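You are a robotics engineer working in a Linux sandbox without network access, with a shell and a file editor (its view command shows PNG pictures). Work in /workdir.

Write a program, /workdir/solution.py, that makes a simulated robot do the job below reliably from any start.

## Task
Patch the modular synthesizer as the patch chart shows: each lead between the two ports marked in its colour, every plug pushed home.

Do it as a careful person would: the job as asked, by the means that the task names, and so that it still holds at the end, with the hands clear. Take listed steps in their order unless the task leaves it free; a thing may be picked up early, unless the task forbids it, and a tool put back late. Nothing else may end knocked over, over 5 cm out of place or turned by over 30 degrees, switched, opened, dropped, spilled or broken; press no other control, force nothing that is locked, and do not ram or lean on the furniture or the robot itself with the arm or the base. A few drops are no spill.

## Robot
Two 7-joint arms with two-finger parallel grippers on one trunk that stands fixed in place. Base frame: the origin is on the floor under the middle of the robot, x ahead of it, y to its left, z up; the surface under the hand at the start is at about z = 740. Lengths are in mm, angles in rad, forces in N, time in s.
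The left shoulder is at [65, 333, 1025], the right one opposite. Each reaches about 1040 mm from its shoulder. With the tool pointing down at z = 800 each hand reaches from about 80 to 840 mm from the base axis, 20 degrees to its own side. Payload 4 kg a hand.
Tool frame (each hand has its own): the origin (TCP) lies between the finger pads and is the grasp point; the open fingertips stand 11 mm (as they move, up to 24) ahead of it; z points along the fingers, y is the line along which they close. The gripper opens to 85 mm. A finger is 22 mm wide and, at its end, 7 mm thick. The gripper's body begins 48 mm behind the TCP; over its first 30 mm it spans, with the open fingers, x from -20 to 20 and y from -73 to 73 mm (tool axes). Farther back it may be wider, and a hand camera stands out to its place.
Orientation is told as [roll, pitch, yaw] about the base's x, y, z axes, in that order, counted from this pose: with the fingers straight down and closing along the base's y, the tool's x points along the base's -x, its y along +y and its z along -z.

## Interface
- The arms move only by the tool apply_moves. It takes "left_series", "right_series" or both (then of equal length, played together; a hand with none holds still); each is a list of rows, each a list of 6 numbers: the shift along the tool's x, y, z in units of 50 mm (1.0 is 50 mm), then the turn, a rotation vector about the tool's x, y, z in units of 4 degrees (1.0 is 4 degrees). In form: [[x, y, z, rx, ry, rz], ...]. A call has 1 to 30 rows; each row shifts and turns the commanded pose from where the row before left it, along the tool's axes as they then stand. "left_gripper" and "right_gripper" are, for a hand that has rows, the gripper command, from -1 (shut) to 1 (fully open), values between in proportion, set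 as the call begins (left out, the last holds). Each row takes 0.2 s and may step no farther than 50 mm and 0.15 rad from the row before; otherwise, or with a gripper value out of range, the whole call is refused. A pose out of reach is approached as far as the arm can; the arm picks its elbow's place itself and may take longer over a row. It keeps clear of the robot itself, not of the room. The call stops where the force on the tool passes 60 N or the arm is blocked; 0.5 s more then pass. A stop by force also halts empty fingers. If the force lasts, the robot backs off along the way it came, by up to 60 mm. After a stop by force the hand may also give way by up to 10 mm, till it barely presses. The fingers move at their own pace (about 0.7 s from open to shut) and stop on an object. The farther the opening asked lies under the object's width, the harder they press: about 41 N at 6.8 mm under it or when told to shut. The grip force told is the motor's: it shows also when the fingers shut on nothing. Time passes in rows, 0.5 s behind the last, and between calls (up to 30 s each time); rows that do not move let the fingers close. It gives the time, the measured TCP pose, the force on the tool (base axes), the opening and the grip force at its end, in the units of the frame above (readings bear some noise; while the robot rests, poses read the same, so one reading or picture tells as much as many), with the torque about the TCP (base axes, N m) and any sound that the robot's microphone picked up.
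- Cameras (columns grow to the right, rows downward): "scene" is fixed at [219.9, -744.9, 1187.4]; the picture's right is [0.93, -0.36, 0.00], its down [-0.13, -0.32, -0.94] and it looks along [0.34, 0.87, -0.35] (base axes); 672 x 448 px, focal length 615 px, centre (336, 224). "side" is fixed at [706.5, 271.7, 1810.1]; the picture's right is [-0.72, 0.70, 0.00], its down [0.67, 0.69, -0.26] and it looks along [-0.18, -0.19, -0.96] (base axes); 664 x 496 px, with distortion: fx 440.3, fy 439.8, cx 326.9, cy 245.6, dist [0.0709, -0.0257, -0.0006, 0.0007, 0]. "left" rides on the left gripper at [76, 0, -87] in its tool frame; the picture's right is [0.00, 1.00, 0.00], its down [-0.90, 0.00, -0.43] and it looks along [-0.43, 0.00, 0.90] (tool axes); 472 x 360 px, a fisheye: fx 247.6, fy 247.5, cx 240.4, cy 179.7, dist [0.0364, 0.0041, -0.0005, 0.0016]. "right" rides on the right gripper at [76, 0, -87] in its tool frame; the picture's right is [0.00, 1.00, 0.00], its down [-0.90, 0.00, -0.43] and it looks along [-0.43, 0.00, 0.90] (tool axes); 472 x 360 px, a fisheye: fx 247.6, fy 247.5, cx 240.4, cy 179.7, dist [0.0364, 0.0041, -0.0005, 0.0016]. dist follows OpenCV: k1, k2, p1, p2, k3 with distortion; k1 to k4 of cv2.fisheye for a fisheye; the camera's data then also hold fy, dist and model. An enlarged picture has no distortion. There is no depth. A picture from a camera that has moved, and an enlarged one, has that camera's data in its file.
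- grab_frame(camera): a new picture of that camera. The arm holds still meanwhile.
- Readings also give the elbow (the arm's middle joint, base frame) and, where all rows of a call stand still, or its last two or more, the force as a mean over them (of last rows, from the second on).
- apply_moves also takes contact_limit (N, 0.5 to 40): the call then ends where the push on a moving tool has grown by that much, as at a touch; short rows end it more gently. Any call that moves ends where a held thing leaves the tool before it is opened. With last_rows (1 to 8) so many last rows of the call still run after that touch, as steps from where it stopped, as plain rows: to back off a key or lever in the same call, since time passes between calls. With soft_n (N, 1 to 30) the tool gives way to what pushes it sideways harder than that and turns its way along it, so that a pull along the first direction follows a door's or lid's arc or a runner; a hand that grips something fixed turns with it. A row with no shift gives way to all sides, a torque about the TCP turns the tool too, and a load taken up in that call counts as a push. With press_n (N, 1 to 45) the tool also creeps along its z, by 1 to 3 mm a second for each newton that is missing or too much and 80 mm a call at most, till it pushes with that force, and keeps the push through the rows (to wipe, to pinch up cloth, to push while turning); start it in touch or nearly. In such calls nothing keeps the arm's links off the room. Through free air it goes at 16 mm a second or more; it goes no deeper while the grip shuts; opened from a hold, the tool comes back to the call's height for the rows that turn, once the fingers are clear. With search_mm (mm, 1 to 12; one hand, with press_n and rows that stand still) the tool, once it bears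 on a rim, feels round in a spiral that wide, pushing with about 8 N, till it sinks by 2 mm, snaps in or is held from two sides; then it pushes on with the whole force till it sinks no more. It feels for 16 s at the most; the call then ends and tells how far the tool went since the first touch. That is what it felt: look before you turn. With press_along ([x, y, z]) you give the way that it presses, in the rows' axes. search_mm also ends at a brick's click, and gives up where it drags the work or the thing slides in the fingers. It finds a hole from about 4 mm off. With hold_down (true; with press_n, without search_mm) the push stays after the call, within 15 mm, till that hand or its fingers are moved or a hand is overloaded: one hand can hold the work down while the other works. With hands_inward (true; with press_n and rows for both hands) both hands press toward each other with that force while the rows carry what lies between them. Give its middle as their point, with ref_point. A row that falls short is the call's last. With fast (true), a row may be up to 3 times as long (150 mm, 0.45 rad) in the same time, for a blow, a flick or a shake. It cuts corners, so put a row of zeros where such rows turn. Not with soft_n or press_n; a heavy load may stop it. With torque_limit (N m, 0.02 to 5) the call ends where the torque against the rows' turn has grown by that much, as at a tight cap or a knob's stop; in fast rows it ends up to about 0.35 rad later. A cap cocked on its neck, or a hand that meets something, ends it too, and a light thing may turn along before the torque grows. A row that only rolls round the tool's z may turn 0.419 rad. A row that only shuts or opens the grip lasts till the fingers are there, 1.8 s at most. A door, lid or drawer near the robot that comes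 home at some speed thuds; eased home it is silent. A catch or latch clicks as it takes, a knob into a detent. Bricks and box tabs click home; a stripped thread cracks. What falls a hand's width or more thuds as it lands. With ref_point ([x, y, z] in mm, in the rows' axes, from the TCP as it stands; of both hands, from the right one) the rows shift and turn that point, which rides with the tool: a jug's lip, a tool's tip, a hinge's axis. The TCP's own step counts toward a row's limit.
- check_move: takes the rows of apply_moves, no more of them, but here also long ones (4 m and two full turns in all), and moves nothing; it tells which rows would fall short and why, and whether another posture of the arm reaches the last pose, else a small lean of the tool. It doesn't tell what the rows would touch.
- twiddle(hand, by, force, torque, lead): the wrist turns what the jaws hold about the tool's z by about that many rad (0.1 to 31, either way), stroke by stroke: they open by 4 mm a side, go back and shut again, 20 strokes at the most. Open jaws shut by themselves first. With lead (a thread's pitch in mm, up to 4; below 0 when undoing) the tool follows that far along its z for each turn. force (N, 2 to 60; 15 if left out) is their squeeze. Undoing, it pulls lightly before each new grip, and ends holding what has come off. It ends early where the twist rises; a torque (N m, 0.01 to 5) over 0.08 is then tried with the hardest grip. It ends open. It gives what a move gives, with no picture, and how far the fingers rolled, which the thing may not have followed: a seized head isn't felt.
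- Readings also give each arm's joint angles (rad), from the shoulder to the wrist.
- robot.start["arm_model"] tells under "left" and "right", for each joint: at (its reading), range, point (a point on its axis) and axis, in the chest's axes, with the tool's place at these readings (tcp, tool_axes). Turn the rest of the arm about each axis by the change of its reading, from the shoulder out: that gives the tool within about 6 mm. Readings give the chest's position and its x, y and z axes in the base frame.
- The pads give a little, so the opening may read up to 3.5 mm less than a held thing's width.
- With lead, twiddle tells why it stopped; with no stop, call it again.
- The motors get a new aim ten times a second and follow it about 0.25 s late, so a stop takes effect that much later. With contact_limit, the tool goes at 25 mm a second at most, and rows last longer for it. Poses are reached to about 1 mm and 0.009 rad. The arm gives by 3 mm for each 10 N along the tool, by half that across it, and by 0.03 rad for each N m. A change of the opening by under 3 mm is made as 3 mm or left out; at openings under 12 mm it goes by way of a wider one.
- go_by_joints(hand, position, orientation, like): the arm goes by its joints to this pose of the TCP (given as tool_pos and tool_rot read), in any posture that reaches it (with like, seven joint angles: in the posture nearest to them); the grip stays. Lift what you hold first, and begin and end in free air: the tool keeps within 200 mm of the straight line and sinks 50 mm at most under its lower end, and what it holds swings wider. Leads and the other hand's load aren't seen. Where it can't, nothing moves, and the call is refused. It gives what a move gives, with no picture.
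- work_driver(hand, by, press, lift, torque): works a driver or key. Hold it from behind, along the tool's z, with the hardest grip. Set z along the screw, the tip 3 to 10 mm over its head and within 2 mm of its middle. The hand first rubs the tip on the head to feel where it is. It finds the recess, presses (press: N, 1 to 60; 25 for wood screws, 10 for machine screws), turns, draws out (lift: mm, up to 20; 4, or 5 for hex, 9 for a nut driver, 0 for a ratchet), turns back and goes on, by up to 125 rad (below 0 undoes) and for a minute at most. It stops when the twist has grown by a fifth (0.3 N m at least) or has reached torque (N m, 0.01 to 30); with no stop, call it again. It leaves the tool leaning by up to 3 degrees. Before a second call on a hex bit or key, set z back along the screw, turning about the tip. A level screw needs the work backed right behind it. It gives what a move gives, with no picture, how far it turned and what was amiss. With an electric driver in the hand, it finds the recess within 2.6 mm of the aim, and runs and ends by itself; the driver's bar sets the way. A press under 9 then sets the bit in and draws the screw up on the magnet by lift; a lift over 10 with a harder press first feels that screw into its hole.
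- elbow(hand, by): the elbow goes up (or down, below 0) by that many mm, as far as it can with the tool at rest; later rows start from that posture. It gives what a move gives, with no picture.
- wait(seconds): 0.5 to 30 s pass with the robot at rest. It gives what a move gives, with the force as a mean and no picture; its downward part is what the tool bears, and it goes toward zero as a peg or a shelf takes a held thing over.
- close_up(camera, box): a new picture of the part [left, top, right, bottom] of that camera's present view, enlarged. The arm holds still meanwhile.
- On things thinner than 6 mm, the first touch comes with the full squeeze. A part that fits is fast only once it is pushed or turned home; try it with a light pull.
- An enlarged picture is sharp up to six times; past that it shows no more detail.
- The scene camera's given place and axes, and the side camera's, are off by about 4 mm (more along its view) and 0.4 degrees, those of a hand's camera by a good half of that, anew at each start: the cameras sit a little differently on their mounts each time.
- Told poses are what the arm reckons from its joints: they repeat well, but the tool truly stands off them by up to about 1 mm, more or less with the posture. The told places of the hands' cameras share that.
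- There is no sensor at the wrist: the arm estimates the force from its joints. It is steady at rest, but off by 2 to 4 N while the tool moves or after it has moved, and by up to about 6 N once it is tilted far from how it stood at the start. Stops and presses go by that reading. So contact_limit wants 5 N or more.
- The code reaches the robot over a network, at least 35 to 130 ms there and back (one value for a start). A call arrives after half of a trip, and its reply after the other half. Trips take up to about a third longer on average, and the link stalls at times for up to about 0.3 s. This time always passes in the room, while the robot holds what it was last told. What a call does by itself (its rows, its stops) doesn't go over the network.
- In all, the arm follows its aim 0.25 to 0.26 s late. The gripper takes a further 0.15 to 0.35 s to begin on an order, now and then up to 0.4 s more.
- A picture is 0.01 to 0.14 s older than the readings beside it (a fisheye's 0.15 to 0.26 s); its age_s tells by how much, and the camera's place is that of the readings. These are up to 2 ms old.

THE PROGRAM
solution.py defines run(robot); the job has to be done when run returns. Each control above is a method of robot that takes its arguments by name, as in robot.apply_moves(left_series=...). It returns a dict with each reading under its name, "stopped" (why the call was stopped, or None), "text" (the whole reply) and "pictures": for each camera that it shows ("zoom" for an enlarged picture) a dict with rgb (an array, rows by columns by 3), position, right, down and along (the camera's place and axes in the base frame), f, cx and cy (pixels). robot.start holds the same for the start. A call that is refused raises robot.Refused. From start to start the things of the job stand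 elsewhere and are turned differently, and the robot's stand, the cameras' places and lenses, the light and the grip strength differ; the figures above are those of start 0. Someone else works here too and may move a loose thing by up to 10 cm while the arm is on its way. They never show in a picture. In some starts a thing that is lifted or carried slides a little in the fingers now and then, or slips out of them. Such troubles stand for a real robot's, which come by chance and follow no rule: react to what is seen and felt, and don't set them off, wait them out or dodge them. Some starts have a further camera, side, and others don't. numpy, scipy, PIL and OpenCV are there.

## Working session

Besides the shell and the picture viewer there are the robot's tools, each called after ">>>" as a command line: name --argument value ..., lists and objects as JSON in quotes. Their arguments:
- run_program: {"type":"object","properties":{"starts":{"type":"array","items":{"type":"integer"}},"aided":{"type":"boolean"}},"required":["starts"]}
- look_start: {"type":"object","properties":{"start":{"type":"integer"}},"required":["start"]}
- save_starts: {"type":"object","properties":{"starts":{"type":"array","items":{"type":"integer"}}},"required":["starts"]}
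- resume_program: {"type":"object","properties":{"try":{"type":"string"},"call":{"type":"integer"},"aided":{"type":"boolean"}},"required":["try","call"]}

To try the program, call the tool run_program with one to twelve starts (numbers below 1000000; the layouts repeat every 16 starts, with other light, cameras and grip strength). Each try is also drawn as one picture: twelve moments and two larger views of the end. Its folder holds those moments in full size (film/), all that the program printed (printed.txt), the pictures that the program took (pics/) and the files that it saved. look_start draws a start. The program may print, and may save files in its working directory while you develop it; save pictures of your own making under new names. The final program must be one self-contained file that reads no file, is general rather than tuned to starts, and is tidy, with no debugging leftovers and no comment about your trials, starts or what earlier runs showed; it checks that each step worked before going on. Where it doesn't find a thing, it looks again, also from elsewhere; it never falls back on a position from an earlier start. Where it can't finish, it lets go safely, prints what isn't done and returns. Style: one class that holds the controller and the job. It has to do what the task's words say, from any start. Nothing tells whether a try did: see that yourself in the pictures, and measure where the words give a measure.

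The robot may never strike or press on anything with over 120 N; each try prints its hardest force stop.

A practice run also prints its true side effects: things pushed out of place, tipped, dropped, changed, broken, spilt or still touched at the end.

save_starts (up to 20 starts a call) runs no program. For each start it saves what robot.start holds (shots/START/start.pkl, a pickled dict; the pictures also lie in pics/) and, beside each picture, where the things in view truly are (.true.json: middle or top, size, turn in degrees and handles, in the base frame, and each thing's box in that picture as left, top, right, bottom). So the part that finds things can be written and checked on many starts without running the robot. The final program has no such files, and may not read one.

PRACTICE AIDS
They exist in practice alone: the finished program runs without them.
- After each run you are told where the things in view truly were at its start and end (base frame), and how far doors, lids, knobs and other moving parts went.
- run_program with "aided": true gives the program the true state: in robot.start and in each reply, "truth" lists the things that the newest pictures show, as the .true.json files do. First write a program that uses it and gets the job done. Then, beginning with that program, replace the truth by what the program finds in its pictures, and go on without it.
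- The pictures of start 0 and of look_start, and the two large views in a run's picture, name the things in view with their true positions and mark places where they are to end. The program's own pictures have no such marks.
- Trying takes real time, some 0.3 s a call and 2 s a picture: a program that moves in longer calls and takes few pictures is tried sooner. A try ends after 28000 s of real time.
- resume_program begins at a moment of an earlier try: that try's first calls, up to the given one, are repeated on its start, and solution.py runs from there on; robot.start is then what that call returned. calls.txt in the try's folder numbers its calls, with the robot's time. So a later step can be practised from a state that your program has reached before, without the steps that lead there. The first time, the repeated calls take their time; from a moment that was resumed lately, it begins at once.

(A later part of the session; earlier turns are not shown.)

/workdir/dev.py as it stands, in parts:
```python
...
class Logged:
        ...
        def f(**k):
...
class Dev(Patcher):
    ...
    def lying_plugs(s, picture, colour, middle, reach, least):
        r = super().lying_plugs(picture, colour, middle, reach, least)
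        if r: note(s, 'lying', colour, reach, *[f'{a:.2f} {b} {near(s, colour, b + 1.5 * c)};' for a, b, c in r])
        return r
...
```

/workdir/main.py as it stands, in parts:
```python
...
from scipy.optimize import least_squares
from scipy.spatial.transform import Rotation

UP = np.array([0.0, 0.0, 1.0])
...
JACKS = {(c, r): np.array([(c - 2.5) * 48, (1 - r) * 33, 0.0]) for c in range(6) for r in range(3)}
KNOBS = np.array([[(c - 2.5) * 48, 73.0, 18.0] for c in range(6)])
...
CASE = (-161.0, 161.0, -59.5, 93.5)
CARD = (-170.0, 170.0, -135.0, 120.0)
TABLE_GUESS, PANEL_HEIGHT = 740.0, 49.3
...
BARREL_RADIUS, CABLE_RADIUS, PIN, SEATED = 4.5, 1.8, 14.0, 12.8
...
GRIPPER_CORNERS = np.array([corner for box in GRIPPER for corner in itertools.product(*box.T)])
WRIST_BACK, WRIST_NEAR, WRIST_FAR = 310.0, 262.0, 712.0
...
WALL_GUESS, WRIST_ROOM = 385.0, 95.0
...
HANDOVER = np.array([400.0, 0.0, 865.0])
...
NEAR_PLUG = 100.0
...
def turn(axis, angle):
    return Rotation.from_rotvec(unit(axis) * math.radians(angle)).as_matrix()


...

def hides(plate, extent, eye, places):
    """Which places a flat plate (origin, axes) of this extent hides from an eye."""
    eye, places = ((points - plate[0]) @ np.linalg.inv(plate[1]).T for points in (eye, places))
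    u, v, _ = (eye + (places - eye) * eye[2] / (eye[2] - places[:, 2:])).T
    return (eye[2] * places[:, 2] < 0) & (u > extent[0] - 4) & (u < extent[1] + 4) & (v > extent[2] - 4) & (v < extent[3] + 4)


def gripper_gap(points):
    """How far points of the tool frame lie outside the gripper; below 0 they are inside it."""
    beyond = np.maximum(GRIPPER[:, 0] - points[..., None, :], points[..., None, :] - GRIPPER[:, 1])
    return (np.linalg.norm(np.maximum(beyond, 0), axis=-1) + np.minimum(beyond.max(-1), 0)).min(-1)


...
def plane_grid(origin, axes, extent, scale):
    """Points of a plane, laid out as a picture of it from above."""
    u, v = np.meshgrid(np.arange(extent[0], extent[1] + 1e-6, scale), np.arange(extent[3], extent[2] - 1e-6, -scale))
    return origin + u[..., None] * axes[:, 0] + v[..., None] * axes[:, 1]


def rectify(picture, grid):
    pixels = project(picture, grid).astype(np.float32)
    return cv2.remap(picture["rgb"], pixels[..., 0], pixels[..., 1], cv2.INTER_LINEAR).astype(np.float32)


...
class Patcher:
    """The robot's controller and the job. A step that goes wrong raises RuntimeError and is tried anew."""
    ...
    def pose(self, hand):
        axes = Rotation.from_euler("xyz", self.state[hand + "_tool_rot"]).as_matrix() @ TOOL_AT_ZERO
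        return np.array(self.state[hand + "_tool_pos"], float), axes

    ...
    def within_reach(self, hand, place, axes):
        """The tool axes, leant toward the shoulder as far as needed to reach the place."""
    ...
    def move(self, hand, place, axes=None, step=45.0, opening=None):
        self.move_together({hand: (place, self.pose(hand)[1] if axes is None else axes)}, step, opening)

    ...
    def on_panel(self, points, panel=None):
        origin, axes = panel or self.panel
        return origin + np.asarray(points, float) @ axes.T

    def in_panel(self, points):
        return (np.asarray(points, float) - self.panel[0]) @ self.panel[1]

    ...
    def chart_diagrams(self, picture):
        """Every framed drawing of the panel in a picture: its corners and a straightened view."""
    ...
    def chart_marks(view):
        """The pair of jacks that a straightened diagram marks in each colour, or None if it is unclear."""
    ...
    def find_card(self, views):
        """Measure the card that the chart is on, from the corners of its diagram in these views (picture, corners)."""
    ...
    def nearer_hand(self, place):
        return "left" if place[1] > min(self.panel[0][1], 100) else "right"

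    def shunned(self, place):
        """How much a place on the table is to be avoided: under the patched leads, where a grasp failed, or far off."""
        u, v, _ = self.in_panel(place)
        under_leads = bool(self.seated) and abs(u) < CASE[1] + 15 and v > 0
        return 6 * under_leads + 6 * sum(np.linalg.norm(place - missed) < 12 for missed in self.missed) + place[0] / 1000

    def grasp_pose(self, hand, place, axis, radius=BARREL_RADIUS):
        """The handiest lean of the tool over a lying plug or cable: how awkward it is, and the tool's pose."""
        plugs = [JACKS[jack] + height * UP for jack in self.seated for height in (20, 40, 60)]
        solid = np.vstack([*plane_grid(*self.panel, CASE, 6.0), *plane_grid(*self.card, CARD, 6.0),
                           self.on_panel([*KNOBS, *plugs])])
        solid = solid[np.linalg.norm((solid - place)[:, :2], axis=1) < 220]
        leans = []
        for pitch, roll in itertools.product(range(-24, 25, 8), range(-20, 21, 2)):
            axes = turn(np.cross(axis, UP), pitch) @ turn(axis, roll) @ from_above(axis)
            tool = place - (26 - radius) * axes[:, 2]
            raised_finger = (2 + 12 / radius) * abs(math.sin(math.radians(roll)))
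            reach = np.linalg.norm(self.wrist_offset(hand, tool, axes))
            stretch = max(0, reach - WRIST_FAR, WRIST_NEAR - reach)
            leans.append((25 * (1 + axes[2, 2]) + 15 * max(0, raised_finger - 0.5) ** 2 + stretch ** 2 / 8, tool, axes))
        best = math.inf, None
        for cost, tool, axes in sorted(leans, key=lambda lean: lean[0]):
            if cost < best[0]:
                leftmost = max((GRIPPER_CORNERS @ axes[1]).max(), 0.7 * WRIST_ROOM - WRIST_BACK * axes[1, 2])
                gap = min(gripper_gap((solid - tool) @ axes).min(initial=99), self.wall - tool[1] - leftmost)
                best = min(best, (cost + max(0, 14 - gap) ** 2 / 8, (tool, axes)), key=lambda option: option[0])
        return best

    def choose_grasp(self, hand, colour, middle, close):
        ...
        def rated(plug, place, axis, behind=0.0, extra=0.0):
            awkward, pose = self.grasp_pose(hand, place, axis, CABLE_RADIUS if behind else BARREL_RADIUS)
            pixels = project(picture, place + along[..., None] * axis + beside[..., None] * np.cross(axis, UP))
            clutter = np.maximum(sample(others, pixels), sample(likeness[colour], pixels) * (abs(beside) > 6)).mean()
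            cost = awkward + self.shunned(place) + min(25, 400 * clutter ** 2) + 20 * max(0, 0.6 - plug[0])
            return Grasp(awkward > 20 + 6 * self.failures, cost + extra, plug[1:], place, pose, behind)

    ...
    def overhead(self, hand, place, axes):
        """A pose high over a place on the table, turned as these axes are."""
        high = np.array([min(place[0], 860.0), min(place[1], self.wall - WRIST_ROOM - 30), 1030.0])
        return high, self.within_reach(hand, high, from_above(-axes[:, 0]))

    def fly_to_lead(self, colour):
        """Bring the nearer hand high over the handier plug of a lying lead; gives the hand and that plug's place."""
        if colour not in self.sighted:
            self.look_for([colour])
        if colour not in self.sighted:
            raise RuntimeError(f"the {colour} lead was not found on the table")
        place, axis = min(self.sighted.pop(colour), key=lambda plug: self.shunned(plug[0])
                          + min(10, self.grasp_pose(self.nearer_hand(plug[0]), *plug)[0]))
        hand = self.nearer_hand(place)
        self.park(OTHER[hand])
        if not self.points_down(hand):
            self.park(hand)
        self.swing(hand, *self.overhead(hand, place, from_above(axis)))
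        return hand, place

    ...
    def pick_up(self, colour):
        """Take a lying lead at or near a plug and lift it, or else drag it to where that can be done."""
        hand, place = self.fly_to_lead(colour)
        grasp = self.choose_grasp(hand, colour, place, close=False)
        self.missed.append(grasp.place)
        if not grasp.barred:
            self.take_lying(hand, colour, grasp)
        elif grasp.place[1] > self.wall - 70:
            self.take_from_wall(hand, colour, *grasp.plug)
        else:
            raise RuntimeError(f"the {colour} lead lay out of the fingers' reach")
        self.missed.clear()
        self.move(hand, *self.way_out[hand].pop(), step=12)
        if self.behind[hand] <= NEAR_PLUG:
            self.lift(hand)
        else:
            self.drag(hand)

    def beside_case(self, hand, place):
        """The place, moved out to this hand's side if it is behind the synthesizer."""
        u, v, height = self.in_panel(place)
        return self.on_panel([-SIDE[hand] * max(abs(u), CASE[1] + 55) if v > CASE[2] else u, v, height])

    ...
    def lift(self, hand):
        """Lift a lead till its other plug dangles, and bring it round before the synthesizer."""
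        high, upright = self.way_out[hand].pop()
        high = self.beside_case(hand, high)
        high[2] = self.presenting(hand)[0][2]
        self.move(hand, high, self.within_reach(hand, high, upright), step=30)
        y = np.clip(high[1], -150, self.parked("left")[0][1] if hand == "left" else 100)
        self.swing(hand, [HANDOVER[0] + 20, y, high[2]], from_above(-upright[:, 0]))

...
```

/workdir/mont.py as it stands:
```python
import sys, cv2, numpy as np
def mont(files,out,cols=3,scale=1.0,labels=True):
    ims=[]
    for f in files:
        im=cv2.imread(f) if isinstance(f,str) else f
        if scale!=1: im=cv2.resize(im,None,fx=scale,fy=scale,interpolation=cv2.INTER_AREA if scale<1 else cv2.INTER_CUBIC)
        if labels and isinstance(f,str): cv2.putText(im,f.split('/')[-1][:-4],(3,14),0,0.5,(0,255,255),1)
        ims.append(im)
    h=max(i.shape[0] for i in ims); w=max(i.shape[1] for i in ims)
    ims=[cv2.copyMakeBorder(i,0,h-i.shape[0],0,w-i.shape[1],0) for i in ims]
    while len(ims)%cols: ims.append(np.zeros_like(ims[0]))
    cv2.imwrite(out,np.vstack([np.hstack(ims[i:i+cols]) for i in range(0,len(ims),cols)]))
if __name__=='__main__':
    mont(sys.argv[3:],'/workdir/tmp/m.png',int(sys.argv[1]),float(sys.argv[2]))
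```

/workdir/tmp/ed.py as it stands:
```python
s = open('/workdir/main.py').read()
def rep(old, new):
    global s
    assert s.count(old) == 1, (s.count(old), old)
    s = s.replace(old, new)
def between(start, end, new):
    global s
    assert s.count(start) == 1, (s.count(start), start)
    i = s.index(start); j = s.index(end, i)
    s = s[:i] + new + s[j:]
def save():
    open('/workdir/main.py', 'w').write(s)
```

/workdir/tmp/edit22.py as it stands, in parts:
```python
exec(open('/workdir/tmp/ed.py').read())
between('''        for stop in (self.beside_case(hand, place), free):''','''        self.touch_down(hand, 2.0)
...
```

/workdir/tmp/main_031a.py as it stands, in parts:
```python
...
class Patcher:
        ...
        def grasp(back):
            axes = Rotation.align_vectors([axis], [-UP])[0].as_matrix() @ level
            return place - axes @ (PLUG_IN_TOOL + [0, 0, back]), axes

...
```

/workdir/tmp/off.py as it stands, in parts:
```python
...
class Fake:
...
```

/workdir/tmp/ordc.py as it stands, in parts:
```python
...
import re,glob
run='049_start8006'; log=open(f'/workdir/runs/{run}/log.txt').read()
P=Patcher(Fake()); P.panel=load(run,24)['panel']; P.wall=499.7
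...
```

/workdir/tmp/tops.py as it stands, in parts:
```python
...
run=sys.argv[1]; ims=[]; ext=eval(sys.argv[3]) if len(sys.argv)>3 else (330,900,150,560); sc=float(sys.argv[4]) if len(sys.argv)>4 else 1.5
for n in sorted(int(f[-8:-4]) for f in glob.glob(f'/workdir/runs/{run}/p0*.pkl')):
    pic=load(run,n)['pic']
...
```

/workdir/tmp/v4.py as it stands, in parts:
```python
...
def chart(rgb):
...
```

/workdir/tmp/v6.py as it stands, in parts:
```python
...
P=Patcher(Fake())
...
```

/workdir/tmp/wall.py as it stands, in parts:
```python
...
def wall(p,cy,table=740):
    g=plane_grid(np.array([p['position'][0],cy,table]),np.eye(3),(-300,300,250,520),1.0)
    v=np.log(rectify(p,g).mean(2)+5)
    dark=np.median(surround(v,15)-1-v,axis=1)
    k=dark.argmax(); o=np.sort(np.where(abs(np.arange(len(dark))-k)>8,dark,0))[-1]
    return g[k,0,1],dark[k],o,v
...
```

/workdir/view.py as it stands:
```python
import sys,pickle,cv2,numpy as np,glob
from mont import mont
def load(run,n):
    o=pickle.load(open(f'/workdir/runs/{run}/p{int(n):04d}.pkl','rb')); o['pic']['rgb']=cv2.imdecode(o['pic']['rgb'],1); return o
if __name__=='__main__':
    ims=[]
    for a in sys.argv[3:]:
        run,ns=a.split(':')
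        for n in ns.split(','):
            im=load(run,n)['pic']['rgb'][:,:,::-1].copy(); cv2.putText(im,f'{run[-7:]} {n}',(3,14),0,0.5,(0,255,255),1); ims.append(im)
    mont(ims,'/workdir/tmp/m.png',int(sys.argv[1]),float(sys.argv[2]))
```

```bash
cd /workdir && cat dev.py && cat mkres.py && cat mk.sh && cat tmp/gh.py && cat tmp/lay.py && cat tmp/off.py | head -60; ls; ls tries 2>/dev/null | tail -50
```

```text
# ---- dev harness
import pickle, time as _time, traceback
np.set_printoptions(suppress=True, linewidth=200, precision=1)
ONLY = None
FORCE = {}
SAVE = True
CAP = 10
DROP = 0
class Logged:
    def __init__(s, robot): s.r = robot; s.start = robot.start; s.Refused = robot.Refused; s.n = 0; s.log = open('log.txt', 'w'); s.truth = None; s.last = robot.start
    def __getattr__(s, name):
        def f(**k):
            s.n += 1
            try: o = getattr(s.r, name)(**k)
            except s.Refused as e: s.log.write(f"{s.n} REFUSED {name} {e} {k if name != 'apply_moves' else ''}\n"); raise
            if o.get('truth'): s.truth = o['truth']
            if name in ('grab_frame', 'close_up'):
                s.log.write(f"{s.n} {name} {k}\n")
            else:
                s.last = o
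                t = f"{s.n} t{o['time_s']:.0f} {name[:5]}"
                for h in SIDE:
                    if h + '_series' in k or k.get('hand') == h:
                        q = np.array(o[h + '_joint angles']); r = np.array(s.start['arm_model'][h]['range']); m = np.minimum(q - r[:, 0], r[:, 1] - q)
                        t += f" |{h[0]} n{len(k.get(h + '_series', []))} {np.round(o[h + '_tool_pos'], 1)} w{o[h + '_width']} F{np.round(o[h + '_wrist_force'])} q{np.round(q, 1)} el{np.round(o[h + '_elbow'])}" + (f" MARGIN j{m.argmin() + 1} {m.min():.2f}" if m.min() < 0.15 else '')
                ex = [l for l in o['text'].split('\n') if l and not l.startswith(('left', 'right', 'chest', 'time_s'))]
                s.log.write(t + ' ' + ' / '.join(ex) + '\n')
            s.log.flush()
            return o
        return f
def note(P, *a):
    t = ' '.join(str(x) for x in a); P.robot.log.write('## ' + t + '\n'); P.robot.log.flush()
def tplugs(P, colour):
    return [(np.array(t['centre']), t.get('tilt')) for t in P.robot.truth or [] if t['name'] == colour + ' plug']
def near(P, colour, place):
    T = tplugs(P, colour)
    if not T: return 'no truth'
    c, tilt = min(T, key=lambda t: np.linalg.norm(t[0] - place)); return f'err {place - c} tilt {tilt}'
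def scene(P, low, high):
    o = P.robot.grab_frame(camera='scene')['pictures']['scene'] if not hasattr(P, 'sc') else P.sc; P.sc = o
    px = project(o, np.array(list(itertools.product(*zip(low, high))), float)); a, b = np.maximum(px.min(0), 0), np.minimum(px.max(0), np.array(o['rgb'].shape[1::-1]) - 1)
    cv2.imwrite(f's{P.robot.n:03d}.png', P.robot.close_up(camera='scene', box=[int(v) for v in (*a, *b)])['pictures']['zoom']['rgb'][:, :, ::-1])
class Dev(Patcher):
    dice = None
    def call(s, control, **k):
        if s.dice is None: s.dice = np.random.default_rng(int(abs(np.sum(s.state['left_tool_pos']) * 1000 + np.sum(s.state['right_tool_pos']) * 77)))
        for h in SIDE:
            if DROP and s.hold[h] and (k.get('hand') == h or h + '_series' in k) and not {'press_n', 'contact_limit'} & set(k) and s.pose(h)[0][2] > 835 and s.dice.random() < DROP:
                note(s, 'DROP', h, s.hold, [f.name for f in traceback.extract_stack()[-8:-1] if f.name not in ('noted', 'attempt', 'next_step')])
                for g in (-0.6, -1): s.robot.apply_moves(**{h + '_series': [[0.0] * 6] * 4, h + '_gripper': g})
                break
        return super().call(control, **k)
    def look(s, hand, pixels=None, margin=10):
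        p = super().look(hand, pixels, margin)
        if SAVE: pickle.dump({'pic': {**p, 'rgb': cv2.imencode('.png', p['rgb'])[1]}, 'pose': s.pose(hand), 'panel': s.panel, 'truth': s.robot.truth, 'hand': hand}, open(f'p{s.robot.n:04d}.pkl', 'wb'))
        return p
    def calibrate(s, hand):
        r = super().calibrate(hand); note(s, 'calib', hand, r, s.camera_shift[hand]); return r
    def find_panel(s):
        super().find_panel(); note(s, 'panel', s.panel[0], round(s.panel_yaw(), 1), np.degrees(s.panel[1][:2, 2]))
        if SAVE: np.save('map.npy', s.panel_map)
    def plan_order(s, chart):
        r = super().plan_order(chart); note(s, 'order', r, chart); return [c for c in r if not ONLY or c in ONLY]
    def lying_plugs(s, picture, colour, middle, reach, least):
        r = super().lying_plugs(picture, colour, middle, reach, least)
        if r: note(s, 'lying', colour, reach, *[f'{a:.2f} {b} {near(s, colour, b + 1.5 * c)};' for a, b, c in r])
        return r
    def choose_grasp(s, hand, colour, middle, close):
        t = _time.time(); g = super().choose_grasp(hand, colour, middle, close)
        note(s, 'grasp', f"c{g.cost:.1f} {'NO ' if g.barred else ''}behind {g.behind} {g.place[:2]} lean{np.degrees(g.pose[1][2, :2]).round()}"); return g
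    def held_ahead(s, hand, colour):
        r = super().held_ahead(hand, colour); p, a = s.pose(hand); T = tplugs(s, colour); n = p + a @ PLUG_IN_TOOL
        note(s, 'ahead', colour, r, *[f'true {(c - n) @ unit(a[:, 2] * [1, 1, 0]):.1f} dz {(c - n)[2]:.1f} tilt {t}' for c, t in T if np.linalg.norm(c - n) < 20]); return r
    def touch_down(s, hand, ease):
        r = super().touch_down(hand, ease); note(s, 'touch', round(r, 1)); return r
    def find_wall(s, picture):
        super().find_wall(picture); note(s, 'wall', s.wall, s.wall - s.panel[0][1], 'card', s.card[0])
    def dangling_plug(s, hand, colour):
        r = super().dangling_plug(hand, colour); note(s, 'dangling', r[0], 'lean', np.degrees(r[1][:2]), round(s.plug_scores(r[2], r[0][None], r[1][None])[0], 2), near(s, colour, r[0] + 1.5 * r[1])); return r
    def register(s, hand, jack):
        r = super().register(hand, jack); note(s, 'register', hand, jack, r and round(r, 1), s.on_panel(JACKS[jack]), np.degrees(s.panel[1][:2, 2])); return r
    def line_up(s, hand, jack):
        r = super().line_up(hand, jack); note(s, 'azimuth', r); return r
    def standing(s, picture, jack, colour):
        r = super().standing(picture, jack, colour); note(s, 'standing', jack, colour, round(r[0], 2), r[1], round(float(r[2]), 2)); return r
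    def seat(s, hand, jack, colour, azimuth):
        s.aim = s.at_jack(jack, azimuth); return super().seat(hand, jack, colour, azimuth)
    def press(s, hand, rows, force, **k):
        r = super().press(hand, rows, force, **k); note(s, 'press', force, 'rock' if 'ref_point' in k else 'search', r, 'off', s.pose(hand)[0] - s.aim[0]); return r
    def next_step(s, colour, pair):
        note(s, 'STEP', colour, s.hold); s.colour = colour; super().next_step(colour, pair)
    troubles = 0
    def attempt(s, step, *a):
        def noted(*a):
            try: step(*a)
            except (RuntimeError, s.robot.Refused) as e: note(s, 'TROUBLE', e); s.troubles += 1; raise
        if s.troubles > CAP: raise SystemError('too many troubles')
        return super().attempt(noted, *a)
def run(robot):
    P = Dev(Logged(robot)); t = _time.time()
    try: P.work()
    except Exception: traceback.print_exc(file=P.robot.log); traceback.print_exc()
    print('seated', len(P.seated), 'sim', P.state['time_s'], 'real', round(_time.time() - t))
"""usage: mkres.py run call "['black']" ["extra python, P is the controller"]: solution.py that goes on from that call."""
import sys,re,pickle,base64,zlib,glob,numpy as np
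sys.path.insert(0,'/workdir/tmp')
from off import *
from view import load
run,call,todo=sys.argv[1],int(sys.argv[2]),eval(sys.argv[3]); extra=sys.argv[4] if len(sys.argv)>4 else ''
log=open(f'runs/{run}/log.txt').read(); ns=sorted(int(f[-8:-4]) for f in glob.glob(f'runs/{run}/p0*.pkl'))
P=Patcher(Fake()); first=[n for n in ns if load(run,n)['panel']][0]; P.panel=load(run,first)['panel']; P.table=P.panel[0][2]-PANEL_HEIGHT
views=[(pic,q) for n in ns if n<26 for pic in [load(run,n)['pic']] if pic.get('model')!='fisheye' for q,v in P.chart_diagrams(pic) if P.chart_marks(v)]
P.find_card(views)
chart=eval(re.search(r'## order \[.*?\] (\{.*\})',log)[1])
shift={h:np.array(v.split(),float).tolist() for h,v in re.findall(r'## calib (\w+) True \[(.*?)\]',log)}
panel=load(run,[n for n in ns if n<=call][-1])['panel']
st=dict(panel=[a.tolist() for a in panel],card=[a.tolist() for a in P.card],table=float(P.table),wall=float(re.search(r'## wall ([\d.]+)',log)[1]),chart=chart,shift=shift,
        map=base64.b64encode(zlib.compress((np.load(f'runs/{run}/map.npy')*500).astype(np.uint8).tobytes())).decode(),shape=np.load(f'runs/{run}/map.npy').shape)
open('solution.py','w').write(open('main.py').read()+open('dev.py').read()+f'''
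ST={st!r}
def run(robot):
    import base64, zlib
    robot.start['pictures'] = {{h: robot.grab_frame(camera=h)['pictures'][h] for h in SIDE}}
    P = Dev(Logged(robot)); t = _time.time(); todo = {todo!r}
    P.panel = tuple(map(np.array, ST['panel'])); P.card = tuple(map(np.array, ST['card'])); P.table = ST['table']; P.wall = ST['wall']; P.chart = ST['chart']
    P.camera_shift = {{h: np.array(v) for h, v in ST['shift'].items()}}
    P.panel_map = np.frombuffer(zlib.decompress(base64.b64decode(ST['map'])), np.uint8).reshape(ST['shape']).astype(np.float32) / 500
    P.seated = {{j: c for c, p in P.chart.items() if c not in todo for j in p}}
    try:
{chr(10).join("        "+l for l in (extra or "for c in todo: P.patch(c, P.chart[c])").split(chr(10)))}
    except Exception: traceback.print_exc(file=P.robot.log); traceback.print_exc()
    print('seated', len(P.seated), 'sim', P.state['time_s'], 'real', round(_time.time() - t))
''')
#!/bin/bash
# usage: mk.sh [python list for ONLY]
cd /workdir; cat main.py dev.py > solution.py
[ -n "$1" ] && sed -i "s/^ONLY = None/ONLY = $1/" solution.py
python3 -m py_compile solution.py
import sys; sys.path.insert(0,'/workdir/tmp')
from off import *
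from view import load
np.set_printoptions(precision=2)
for run,n,mid,reach in (('041_start6022',4,[684,477],60),('041_start6022',6,[684,477],100),('042_start6022',4,[684,477],60),('042_start6022',6,[684,477],100),('042_start6022',31,[691,433],60),('042_start6022',33,[691,433],100),('042_start6022',35,[691,433],20),('041_start6022',38,[700,428],20)):
    o=load(run,n); P=Patcher(Fake()); P.panel=o['panel']; P.table=P.panel[0][2]-PANEL_HEIGHT; P.wall=497
    pic=o['pic']; middle=np.r_[mid,P.table+4.5]
    places=plane_grid(middle,np.eye(3),(-reach,reach,-reach,reach),2.0).reshape(-1,3); places=places[places[:,1]<497]
    view=pic,P.colour_map(pic,'black',middle)
    for s,p,a in P.best_plugs([view],places,[heading(a) for a in range(0,360,10)],np.array([1,1,0]),4):
        print(run,n,round(s,2),p[:2].round(),a[:2],P.trace_cable(*view,p,a,7)[1], P.trace_cable(*view,p,a,7)[1].mean().round(2))
from off import *
from view import load
import glob,re,os
best={}
for d in sorted(glob.glob('/workdir/runs/0[34]*_start*')):
    s=int(d.split('start')[-1]); 
    if not os.path.exists(d+'/log.txt'): continue
    L=open(d+'/log.txt').read().split('\n')
    if not any('## panel' in l for l in L): continue
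    ns=[]
    seenwall=False
    for i,l in enumerate(L):
        if l.startswith('## order'): break
        if 'grab_frame' in l and i+1<len(L) and (L[i+1].startswith('## wall') or L[i+1].startswith('## lying')): ns.append(int(l.split()[0]))
    if len(ns)>=2: best[s%16]=(os.path.basename(d),ns[:2])
ims=[]
for k in sorted(best):
    run,ns=best[k]
    g=plane_grid(np.array([0,0,742.]),np.eye(3),(380,860,-330,580),1.6)
    a=[rectify(load(run,n)['pic'],g) for n in ns]
    im=np.where(g[...,1:2]>130,a[0],a[1]); im=np.clip(im*140/np.median(im),0,255).astype(np.uint8)[:,:,::-1].copy()
    cv2.putText(im,f'{k} {run[-9:]}',(3,14),0,0.5,(0,255,255),1); ims.append(im)
print(best)
mont(ims[:8],'/workdir/tmp/m.png',4,1.3); mont(ims[8:],'/workdir/tmp/m2.png',4,1.3)
import sys,pickle,time,math; sys.path.insert(0,'/workdir')
import numpy as np, cv2
np.set_printoptions(suppress=True,linewidth=200)
from main import *
from mont import mont
class Fake:
    def __init__(s): s.start=pickle.load(open('/workdir/shots/0/start.pkl','rb')); s.Refused=ValueError
def L(i,n): return pickle.load(open(f'/workdir/data/{i}/{n}.pkl','rb'))
__pycache__
all.sh
data
dev.py
exp.py
lg.sh
lib.py
main.py
mk.sh
mkres.py
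mont.py
pics
runs
shots
solution.py
start0
tmp
view.py
```

```bash
cd /workdir/tmp && python3 lay.py; ls /workdir/runs | tail -45 | tr '\n' ' '
```

```text
{10: ('039_start6010', [24, 31]), 11: ('049_start8011', [24, 31]), 12: ('049_start8012', [24, 32]), 14: ('049_start8014', [24, 31]), 1: ('049_start8001', [24, 31]), 2: ('046_start7010', [24, 31]), 3: ('046_start7011', [23, 30]), 4: ('049_start8004', [24, 31]), 6: ('049_start8006', [24, 31]), 13: ('049_start8013', [24, 31]), 15: ('046_start7007', [23, 30]), 0: ('046_start7008', [24, 31]), 5: ('046_start7013', [24, 31]), 7: ('046_start7015', [24, 31]), 8: ('046_start7000', [23, 30]), 9: ('049_start8009', [24, 31])}
039_start6007 039_start6008 039_start6009 039_start6010 039_start6012 039_start6013 039_start6014 039_start6022 040_start6022 041_start6022 042_start6022 043_start6022 044_start6012 045_start6004 046_start7000 046_start7004 046_start7005 046_start7007 046_start7008 046_start7009 046_start7010 046_start7011 046_start7012 046_start7013 046_start7014 046_start7015 047_start7004 048_start7004 049_start8001 049_start8004 049_start8006 049_start8009 049_start8011 049_start8012 049_start8013 049_start8014 050_start8014 051_start8014 052_start8014 053_start8012 054_start8006 055_start8006 056_start8006 057_start8006 058_start8006 
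```

View /workdir/tmp/m.png

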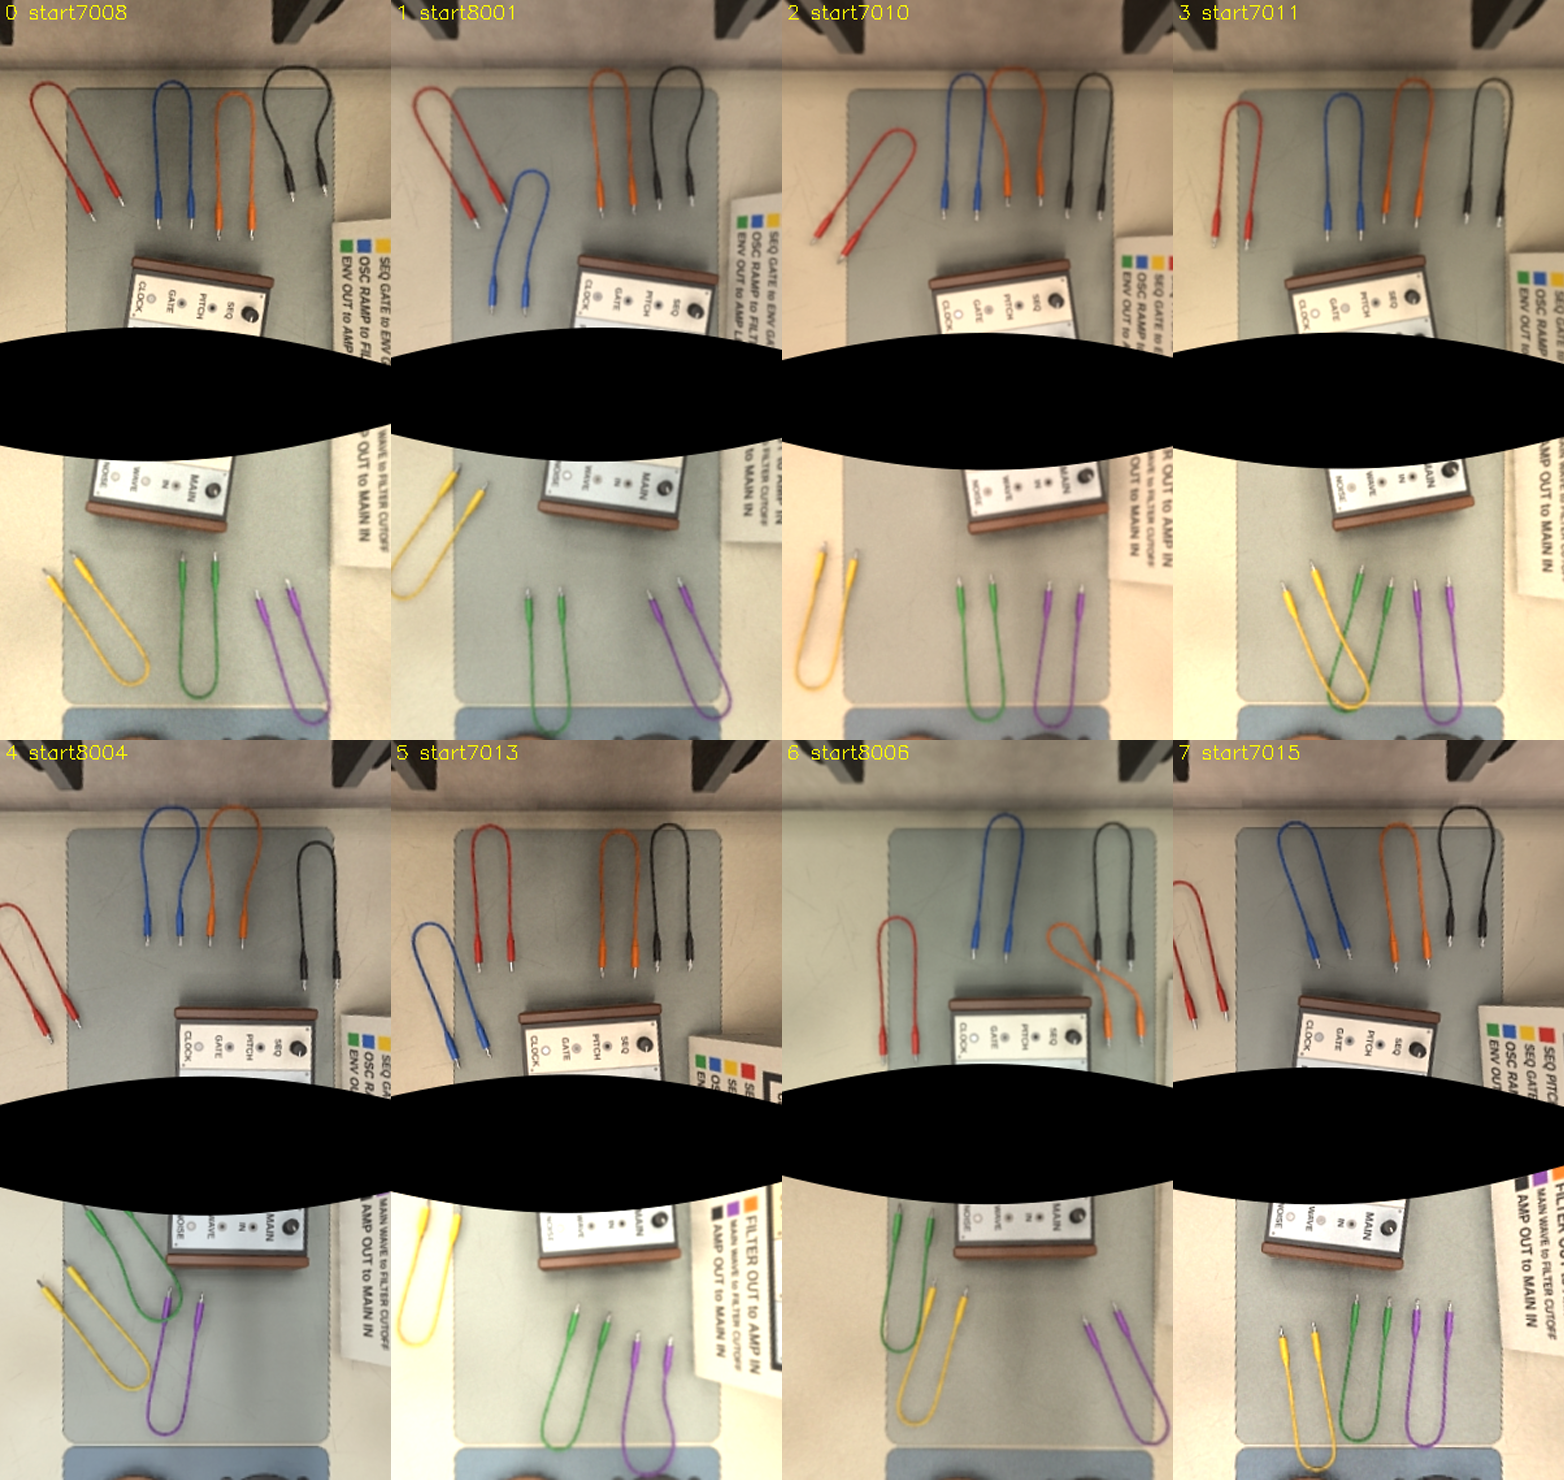

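View /workdir/tmp/m2.png

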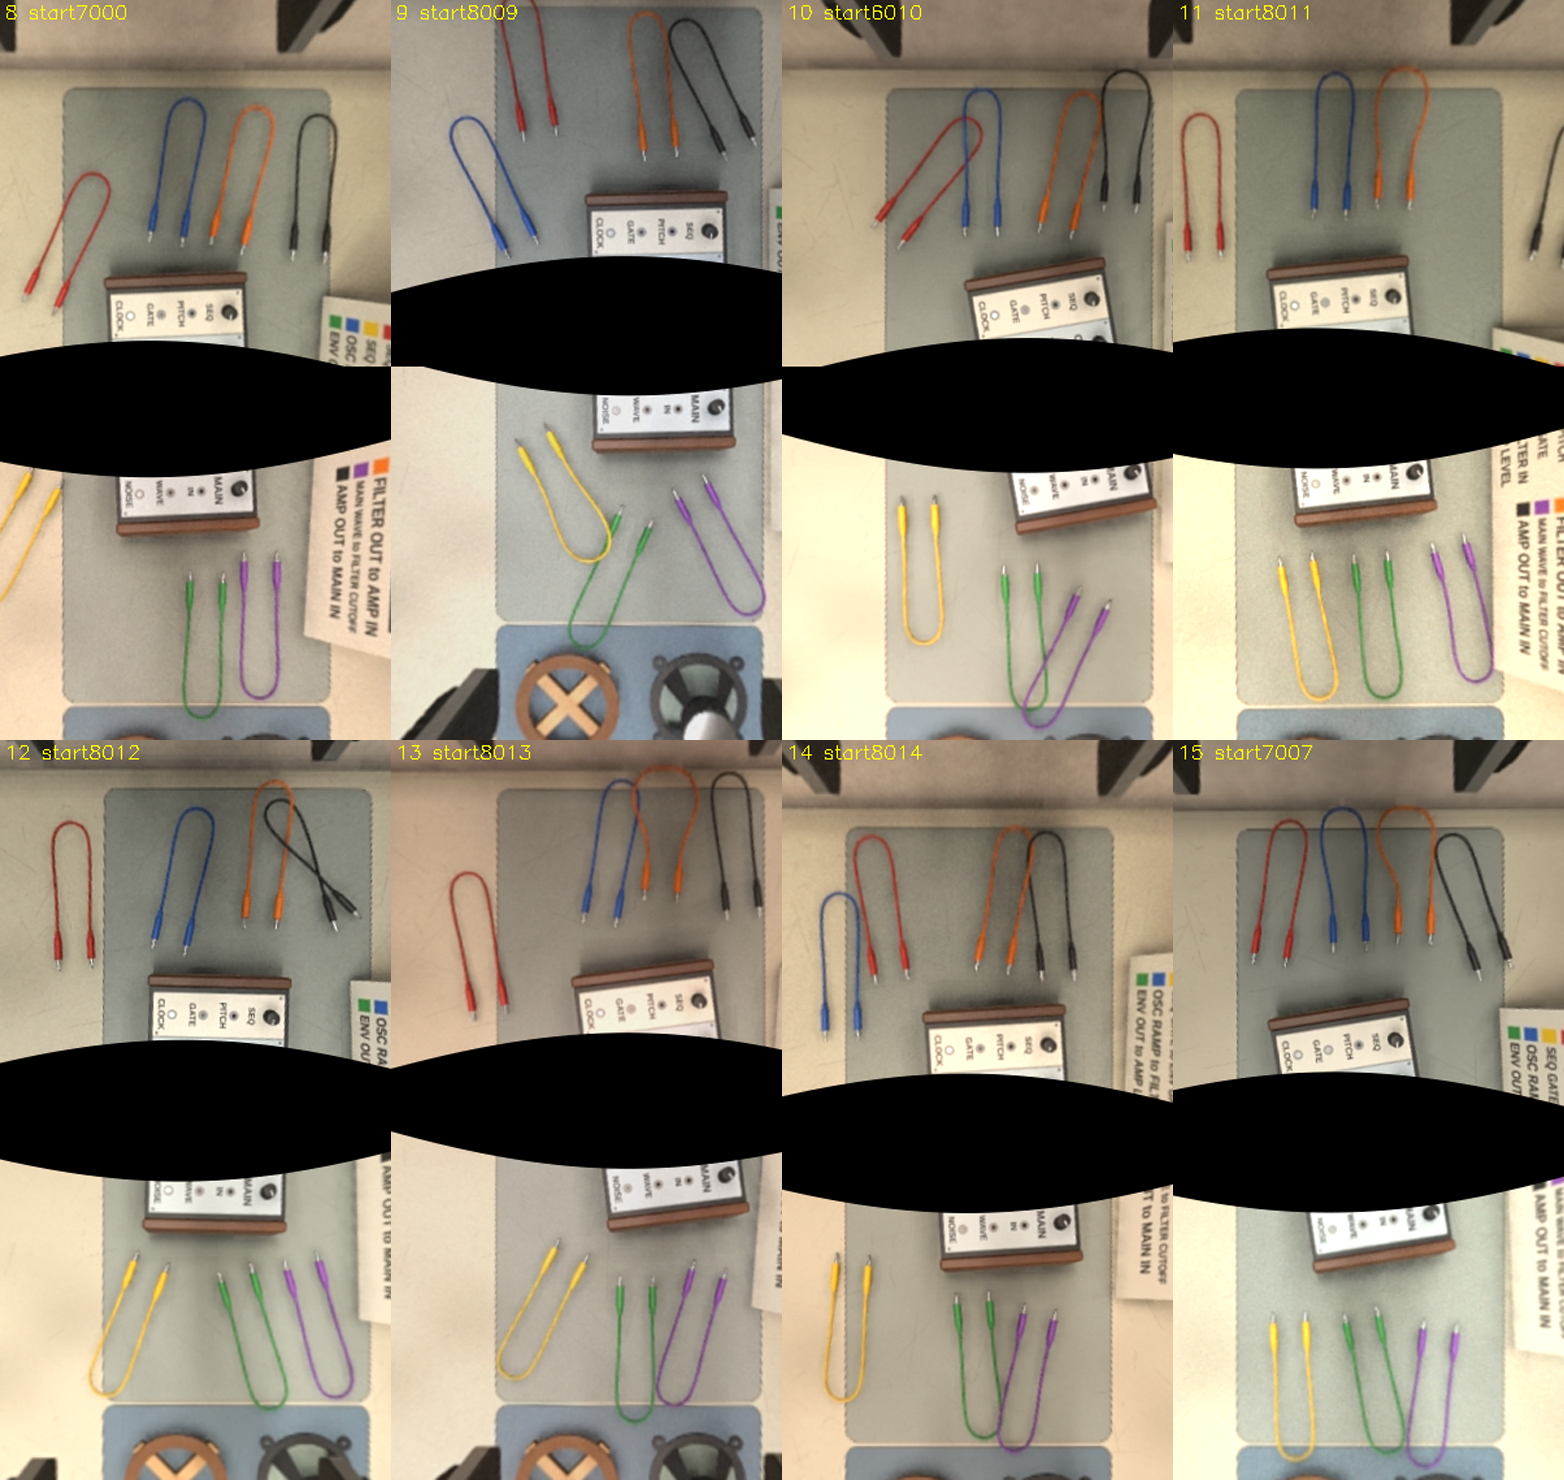

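```bash
cd /workdir && cat > tmp/e60.py <<'EOF'
exec(open('/workdir/tmp/ed.py').read())
rep('''from scipy.spatial.transform import Rotation
''','''from scipy.spatial.distance import cdist
from scipy.spatial.transform import Rotation
''')
rep('''def hides(plate, extent, eye, places):''','''def strand(place, axis):
    """Points along a lead that lies folded, from this plug to about where it turns."""
    return place - np.arange(-20.0, 170.0, 10.0)[:, None] * axis


def hides(plate, extent, eye, places):''')
between('''    def shunned(self, place):''','''        leans = []
''','''    def room(self, place, axis):
        """How much room the lead behind a lying plug has from the other sighted leads; its nearest parts count most."""
        others = [strand(*plug) for plugs in self.sighted.values() for plug in plugs]
        gaps = cdist(strand(place, axis), np.reshape(others, (-1, 3))).min(1, initial=250)
        return 1 / np.mean(1 / (gaps + 10)) - 10

    def shunned(self, place, plug):
        """How much a grasp at a place by this plug is to be avoided: under the patched leads, where one has failed,
        next to another lead, or far off."""
        u, v, _ = self.in_panel(place)
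        under_leads = bool(self.seated) and abs(u) < CASE[1] + 15 and v > 0
        failed = sum(np.linalg.norm(place - missed) < 12 for missed in self.missed)
        return 6 * (under_leads + failed) + max(0, 100 - self.room(*plug)) / 12 + place[0] / 1000

    def fixtures(self, place, reach):
        """The points of the synthesizer, its plugs and the chart that are within reach of a place on the table."""
        plugs = [JACKS[jack] + height * UP for jack in self.seated for height in (20, 40, 60)]
        solid = np.vstack([*plane_grid(*self.panel, CASE, 6.0), *plane_grid(*self.card, CARD, 6.0),
                           self.on_panel([*KNOBS, *plugs])])
        return solid[np.linalg.norm((solid - place)[:, :2], axis=1) < reach]

    def clearance(self, solid, tool, axes):
        """How far the gripper at this pose stays from these points and from the wall."""
        leftmost = max((GRIPPER_CORNERS @ axes[1]).max(), 0.7 * WRIST_ROOM - WRIST_BACK * axes[1, 2])
        return min(gripper_gap((solid - tool) @ axes).min(initial=99), self.wall - tool[1] - leftmost)

    def grasp_pose(self, hand, place, axis, radius=BARREL_RADIUS):
        """The handiest lean of the tool over a lying plug or cable: how awkward it is, and the tool's pose."""
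        solid = self.fixtures(place, 220)
''')
rep('''                leftmost = max((GRIPPER_CORNERS @ axes[1]).max(), 0.7 * WRIST_ROOM - WRIST_BACK * axes[1, 2])
                gap = min(gripper_gap((solid - tool) @ axes).min(initial=99), self.wall - tool[1] - leftmost)
                best = min(best, (cost + max(0, 14 - gap) ** 2 / 8, (tool, axes)), key=lambda option: option[0])
''','''                cost += max(0, 14 - self.clearance(solid, tool, axes)) ** 2 / 8
                best = min(best, (cost, (tool, axes)), key=lambda option: option[0])
''')
rep("cost = awkward + self.shunned(place) + min(25","cost = awkward + self.shunned(place, plug[1:]) + min(25")
rep("key=lambda plug: self.shunned(plug[0])\n","key=lambda plug: self.shunned(plug[0], plug)\n")
rep('''        self.missed.clear()
        self.move(hand, *self.way_out[hand].pop(), step=12)
''','''        self.missed.clear()
        if not grasp.barred and grasp.behind <= NEAR_PLUG:
            self.draw_aside(hand, *grasp.plug)
        self.move(hand, *self.way_out[hand].pop(), step=12)
''')
rep('''    def beside_case(self, hand, place):''','''    def way_aside(self, hand, start, axes, place, axis):
        """The pose to which a hand can draw the lead behind this plug so that it gains most room, or None."""
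        solid, room = self.fixtures(start, 400), self.room(place, axis)
        least = min(14, self.clearance(solid, start, axes) - 1)
        most, best = 12, None
        for angle in range(-105, 106, 15) if room < 120 else []:
            for length in range(20, 241, 20):
                shift = length * turn(UP, angle) @ axis
                tool, leant = start + shift, self.within_reach(hand, start + shift, axes)
                gain = self.room(place + shift, axis) - room
                handy = tool[0] > HANDOVER[0] - 20 and leant[2, 2] < -0.9
                if gain < -3 or not handy or self.clearance(solid, tool, leant) < least:
                    break
                if gain - length / 4 > most:
                    most, best = gain - length / 4, (tool, leant)
        return best

    def draw_aside(self, hand, place, axis):
        """Draw a lead flat over the table away from its neighbours: one that it lifted or knocked would spring open."""
        start, axes = self.pose(hand)
        aside = self.way_aside(hand, start + 15 * UP, axes, place, axis)
        if aside:
            self.move(hand, start + 15 * UP, axes, step=8)
            self.way_out[hand].pop()
            self.move(hand, *aside, step=10)
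            self.way_out[hand] = [self.overhead(hand, *aside), (aside[0] + 45 * UP, aside[1])]

    def beside_case(self, hand, place):''')
rep("self.move(hand, high, self.within_reach(hand, high, upright), step=30)","self.move(hand, high, self.within_reach(hand, high, upright), step=15)")
save()
EOF
python3 tmp/e60.py && cat > tmp/das.py <<'EOF'
from off import *
from view import load
import glob,re,os,pickle,sys
best={10: ('039_start6010', [24, 31]), 11: ('049_start8011', [24, 31]), 12: ('049_start8012', [24, 32]), 14: ('049_start8014', [24, 31]), 1: ('049_start8001', [24, 31]), 2: ('046_start7010', [24, 31]), 3: ('046_start7011', [23, 30]), 4: ('049_start8004', [24, 31]), 6: ('049_start8006', [24, 31]), 13: ('049_start8013', [24, 31]), 15: ('046_start7007', [23, 30]), 0: ('046_start7008', [24, 31]), 5: ('046_start7013', [24, 31]), 7: ('046_start7015', [24, 31]), 8: ('046_start7000', [23, 30]), 9: ('049_start8009', [24, 31])}
C='/workdir/tmp/das.pkl'; cache=pickle.load(open(C,'rb')) if os.path.exists(C) else {}
ims=[]
BGR=dict(red=(0,0,255),orange=(0,128,255),yellow=(0,255,255),green=(0,200,0),blue=(255,0,0),purple=(255,0,255),black=(0,0,0))
for k in sorted(best):
    run,ns=best[k]; log=open(f'/workdir/runs/{run}/log.txt').read(); P=Patcher(Fake())
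    if k not in cache:
        alln=sorted(int(f[-8:-4]) for f in glob.glob(f'/workdir/runs/{run}/p0*.pkl'))
        P.panel=load(run,ns[0])['panel']; P.table=P.panel[0][2]-PANEL_HEIGHT
        P.find_card([(pic,q) for n in alln if n<ns[0] for pic in [load(run,n)['pic']] if pic.get('model')!='fisheye' for q,v in P.chart_diagrams(pic) if P.chart_marks(v)])
        P.wall=float(re.search(r'## wall ([\d.]+)',log)[1]); S={}
        for n,c,p in re.findall(r'(\d+) close_up.*\n## lying (\w+) 60 \S+ \[(.*?)\]',log[:log.index('## order')]):
            for _,*plug in P.lying_plugs(load(run,int(n))['pic'],c,np.array(p.split(),float),60,0.6): S.setdefault(c,[]).append(plug)
        cache[k]=(P.panel,P.card,P.wall,S,eval(re.search(r'## order \[.*?\] (\{.*\})',log)[1]),eval(re.search(r'## order (\[.*?\])',log)[1])); pickle.dump(cache,open(C,'wb'))
    P.panel,P.card,P.wall,S,chart,order=cache[k]; P.table=P.panel[0][2]-PANEL_HEIGHT; P.sighted=dict(S)
    g=plane_grid(np.array([0,0,742.]),np.eye(3),(360,900,-330,580),1.6)
    a=[rectify(load(run,n)['pic'],g) for n in ns]
    im=np.where(g[...,1:2]>130,a[0],a[1]); im=np.clip(im*140/np.median(im),0,255).astype(np.uint8)[:,:,::-1].copy()
    px=lambda p:(int((p[0]-360)/1.6),int((580-p[1])/1.6)); out=[]
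    for c in order:
        if c not in P.sighted: out.append(c+' unseen'); continue
        n=len(P.sighted[c]); t=time.time()
        place,axis=min(P.sighted.pop(c),key=lambda plug:P.shunned(plug[0],plug)+min(10,P.grasp_pose(P.nearer_hand(plug[0]),*plug)[0]))
        h=P.nearer_hand(place); _,(tool,axes)=P.grasp_pose(h,place,axis)
        w=P.way_aside(h,tool+15*UP,axes,place,axis)
        cv2.circle(im,px(place),6,BGR[c],1)
        if w: cv2.arrowedLine(im,px(place),px(place+w[0]-tool),BGR[c],1,tipLength=0.06)
        out.append(f"{c[:3]}{n} r{P.room(place,axis):.0f}"+(f" {np.linalg.norm((w[0]-tool)[:2]):.0f}" if w else ''))
        P.seated.update({j:c for j in chart[c]})
    print(k,' | '.join(out))
    cv2.putText(im,f'{k}',(3,14),0,0.5,(0,255,255),1); ims.append(im)
mont(ims[:8],'/workdir/tmp/m.png',4,1.15); mont(ims[8:],'/workdir/tmp/m2.png',4,1.15)
EOF
cd tmp && time python3 das.py
```

```text
0 red2 r116 100 | yel2 r108 80 | blu2 r76 180 | pur2 r115 20 | ora2 r79 180 | gre2 r250 | bla2 r250
1 red2 r63 100 | yel2 r164 | blu2 r137 | pur2 r136 | ora2 r68 180 | gre2 r250 | bla2 r250
2 red2 r104 60 | yel2 r189 | blu2 r72 180 | pur2 r91 140 | ora2 r83 180 | gre2 r250 | bla2 r250
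3 red2 r129 | yel2 r24 240 | blu2 r77 180 | pur2 r92 40 | ora2 r98 160 | gre2 r250 | bla2 r250
4 red2 r173 | yel2 r65 60 | blu2 r83 180 | pur2 r37 200 | ora2 r106 140 | gre2 r250 | bla2 r250
5 red2 r88 | yel2 r203 | blu2 r214 | pur2 r52 20 | ora2 r63 200 | gre2 r250 | bla2 r250
6 red2 r128 | yel2 r52 80 | blu2 r139 | pur2 r236 | ora2 r12 | gre2 r250 | bla2 r250
7 red2 r161 | yel2 r64 140 | blu2 r111 140 | pur2 r79 20 | ora2 r76 180 | gre2 r250 | bla2 r250
8 red2 r119 40 | yel2 r241 | blu2 r80 180 | pur2 r29 40 | ora2 r85 180 | gre2 r250 | bla2 r250
9 red2 r101 | yel2 r48 160 | blu2 r214 | pur2 r73 60 | ora2 r57 200 | gre2 r250 | bla2 r250
10 red2 r42 120 | yel2 r126 | blu2 r104 160 | pur2 r36 160 | ora2 r60 200 | gre2 r250 | bla2 r250
11 red2 r159 | yel2 r84 140 | blu2 r77 160 | pur2 r72 40 | ora2 r214 | gre2 r250 | bla2 r250
12 red2 r130 | yel2 r140 | blu2 r97 160 | pur2 r81 | ora2 r29 240 | gre2 r250 | bla1 r250
13 red2 r162 | yel2 r114 160 | blu2 r64 200 | pur2 r62 | ora2 r80 180 | gre2 r250 | bla2 r250
14 red2 r57 | yel2 r159 | blu2 r194 | pur2 r52 200 | ora2 r50 220 | gre2 r250 | bla2 r250
15 red2 r80 240 | yel2 r100 120 | blu2 r83 180 | pur2 r59 40 | ora2 r54 220 | gre2 r250 | bla2 r250
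real	0m39.914s
user	0m37.485s
sys	0m0.960s
```

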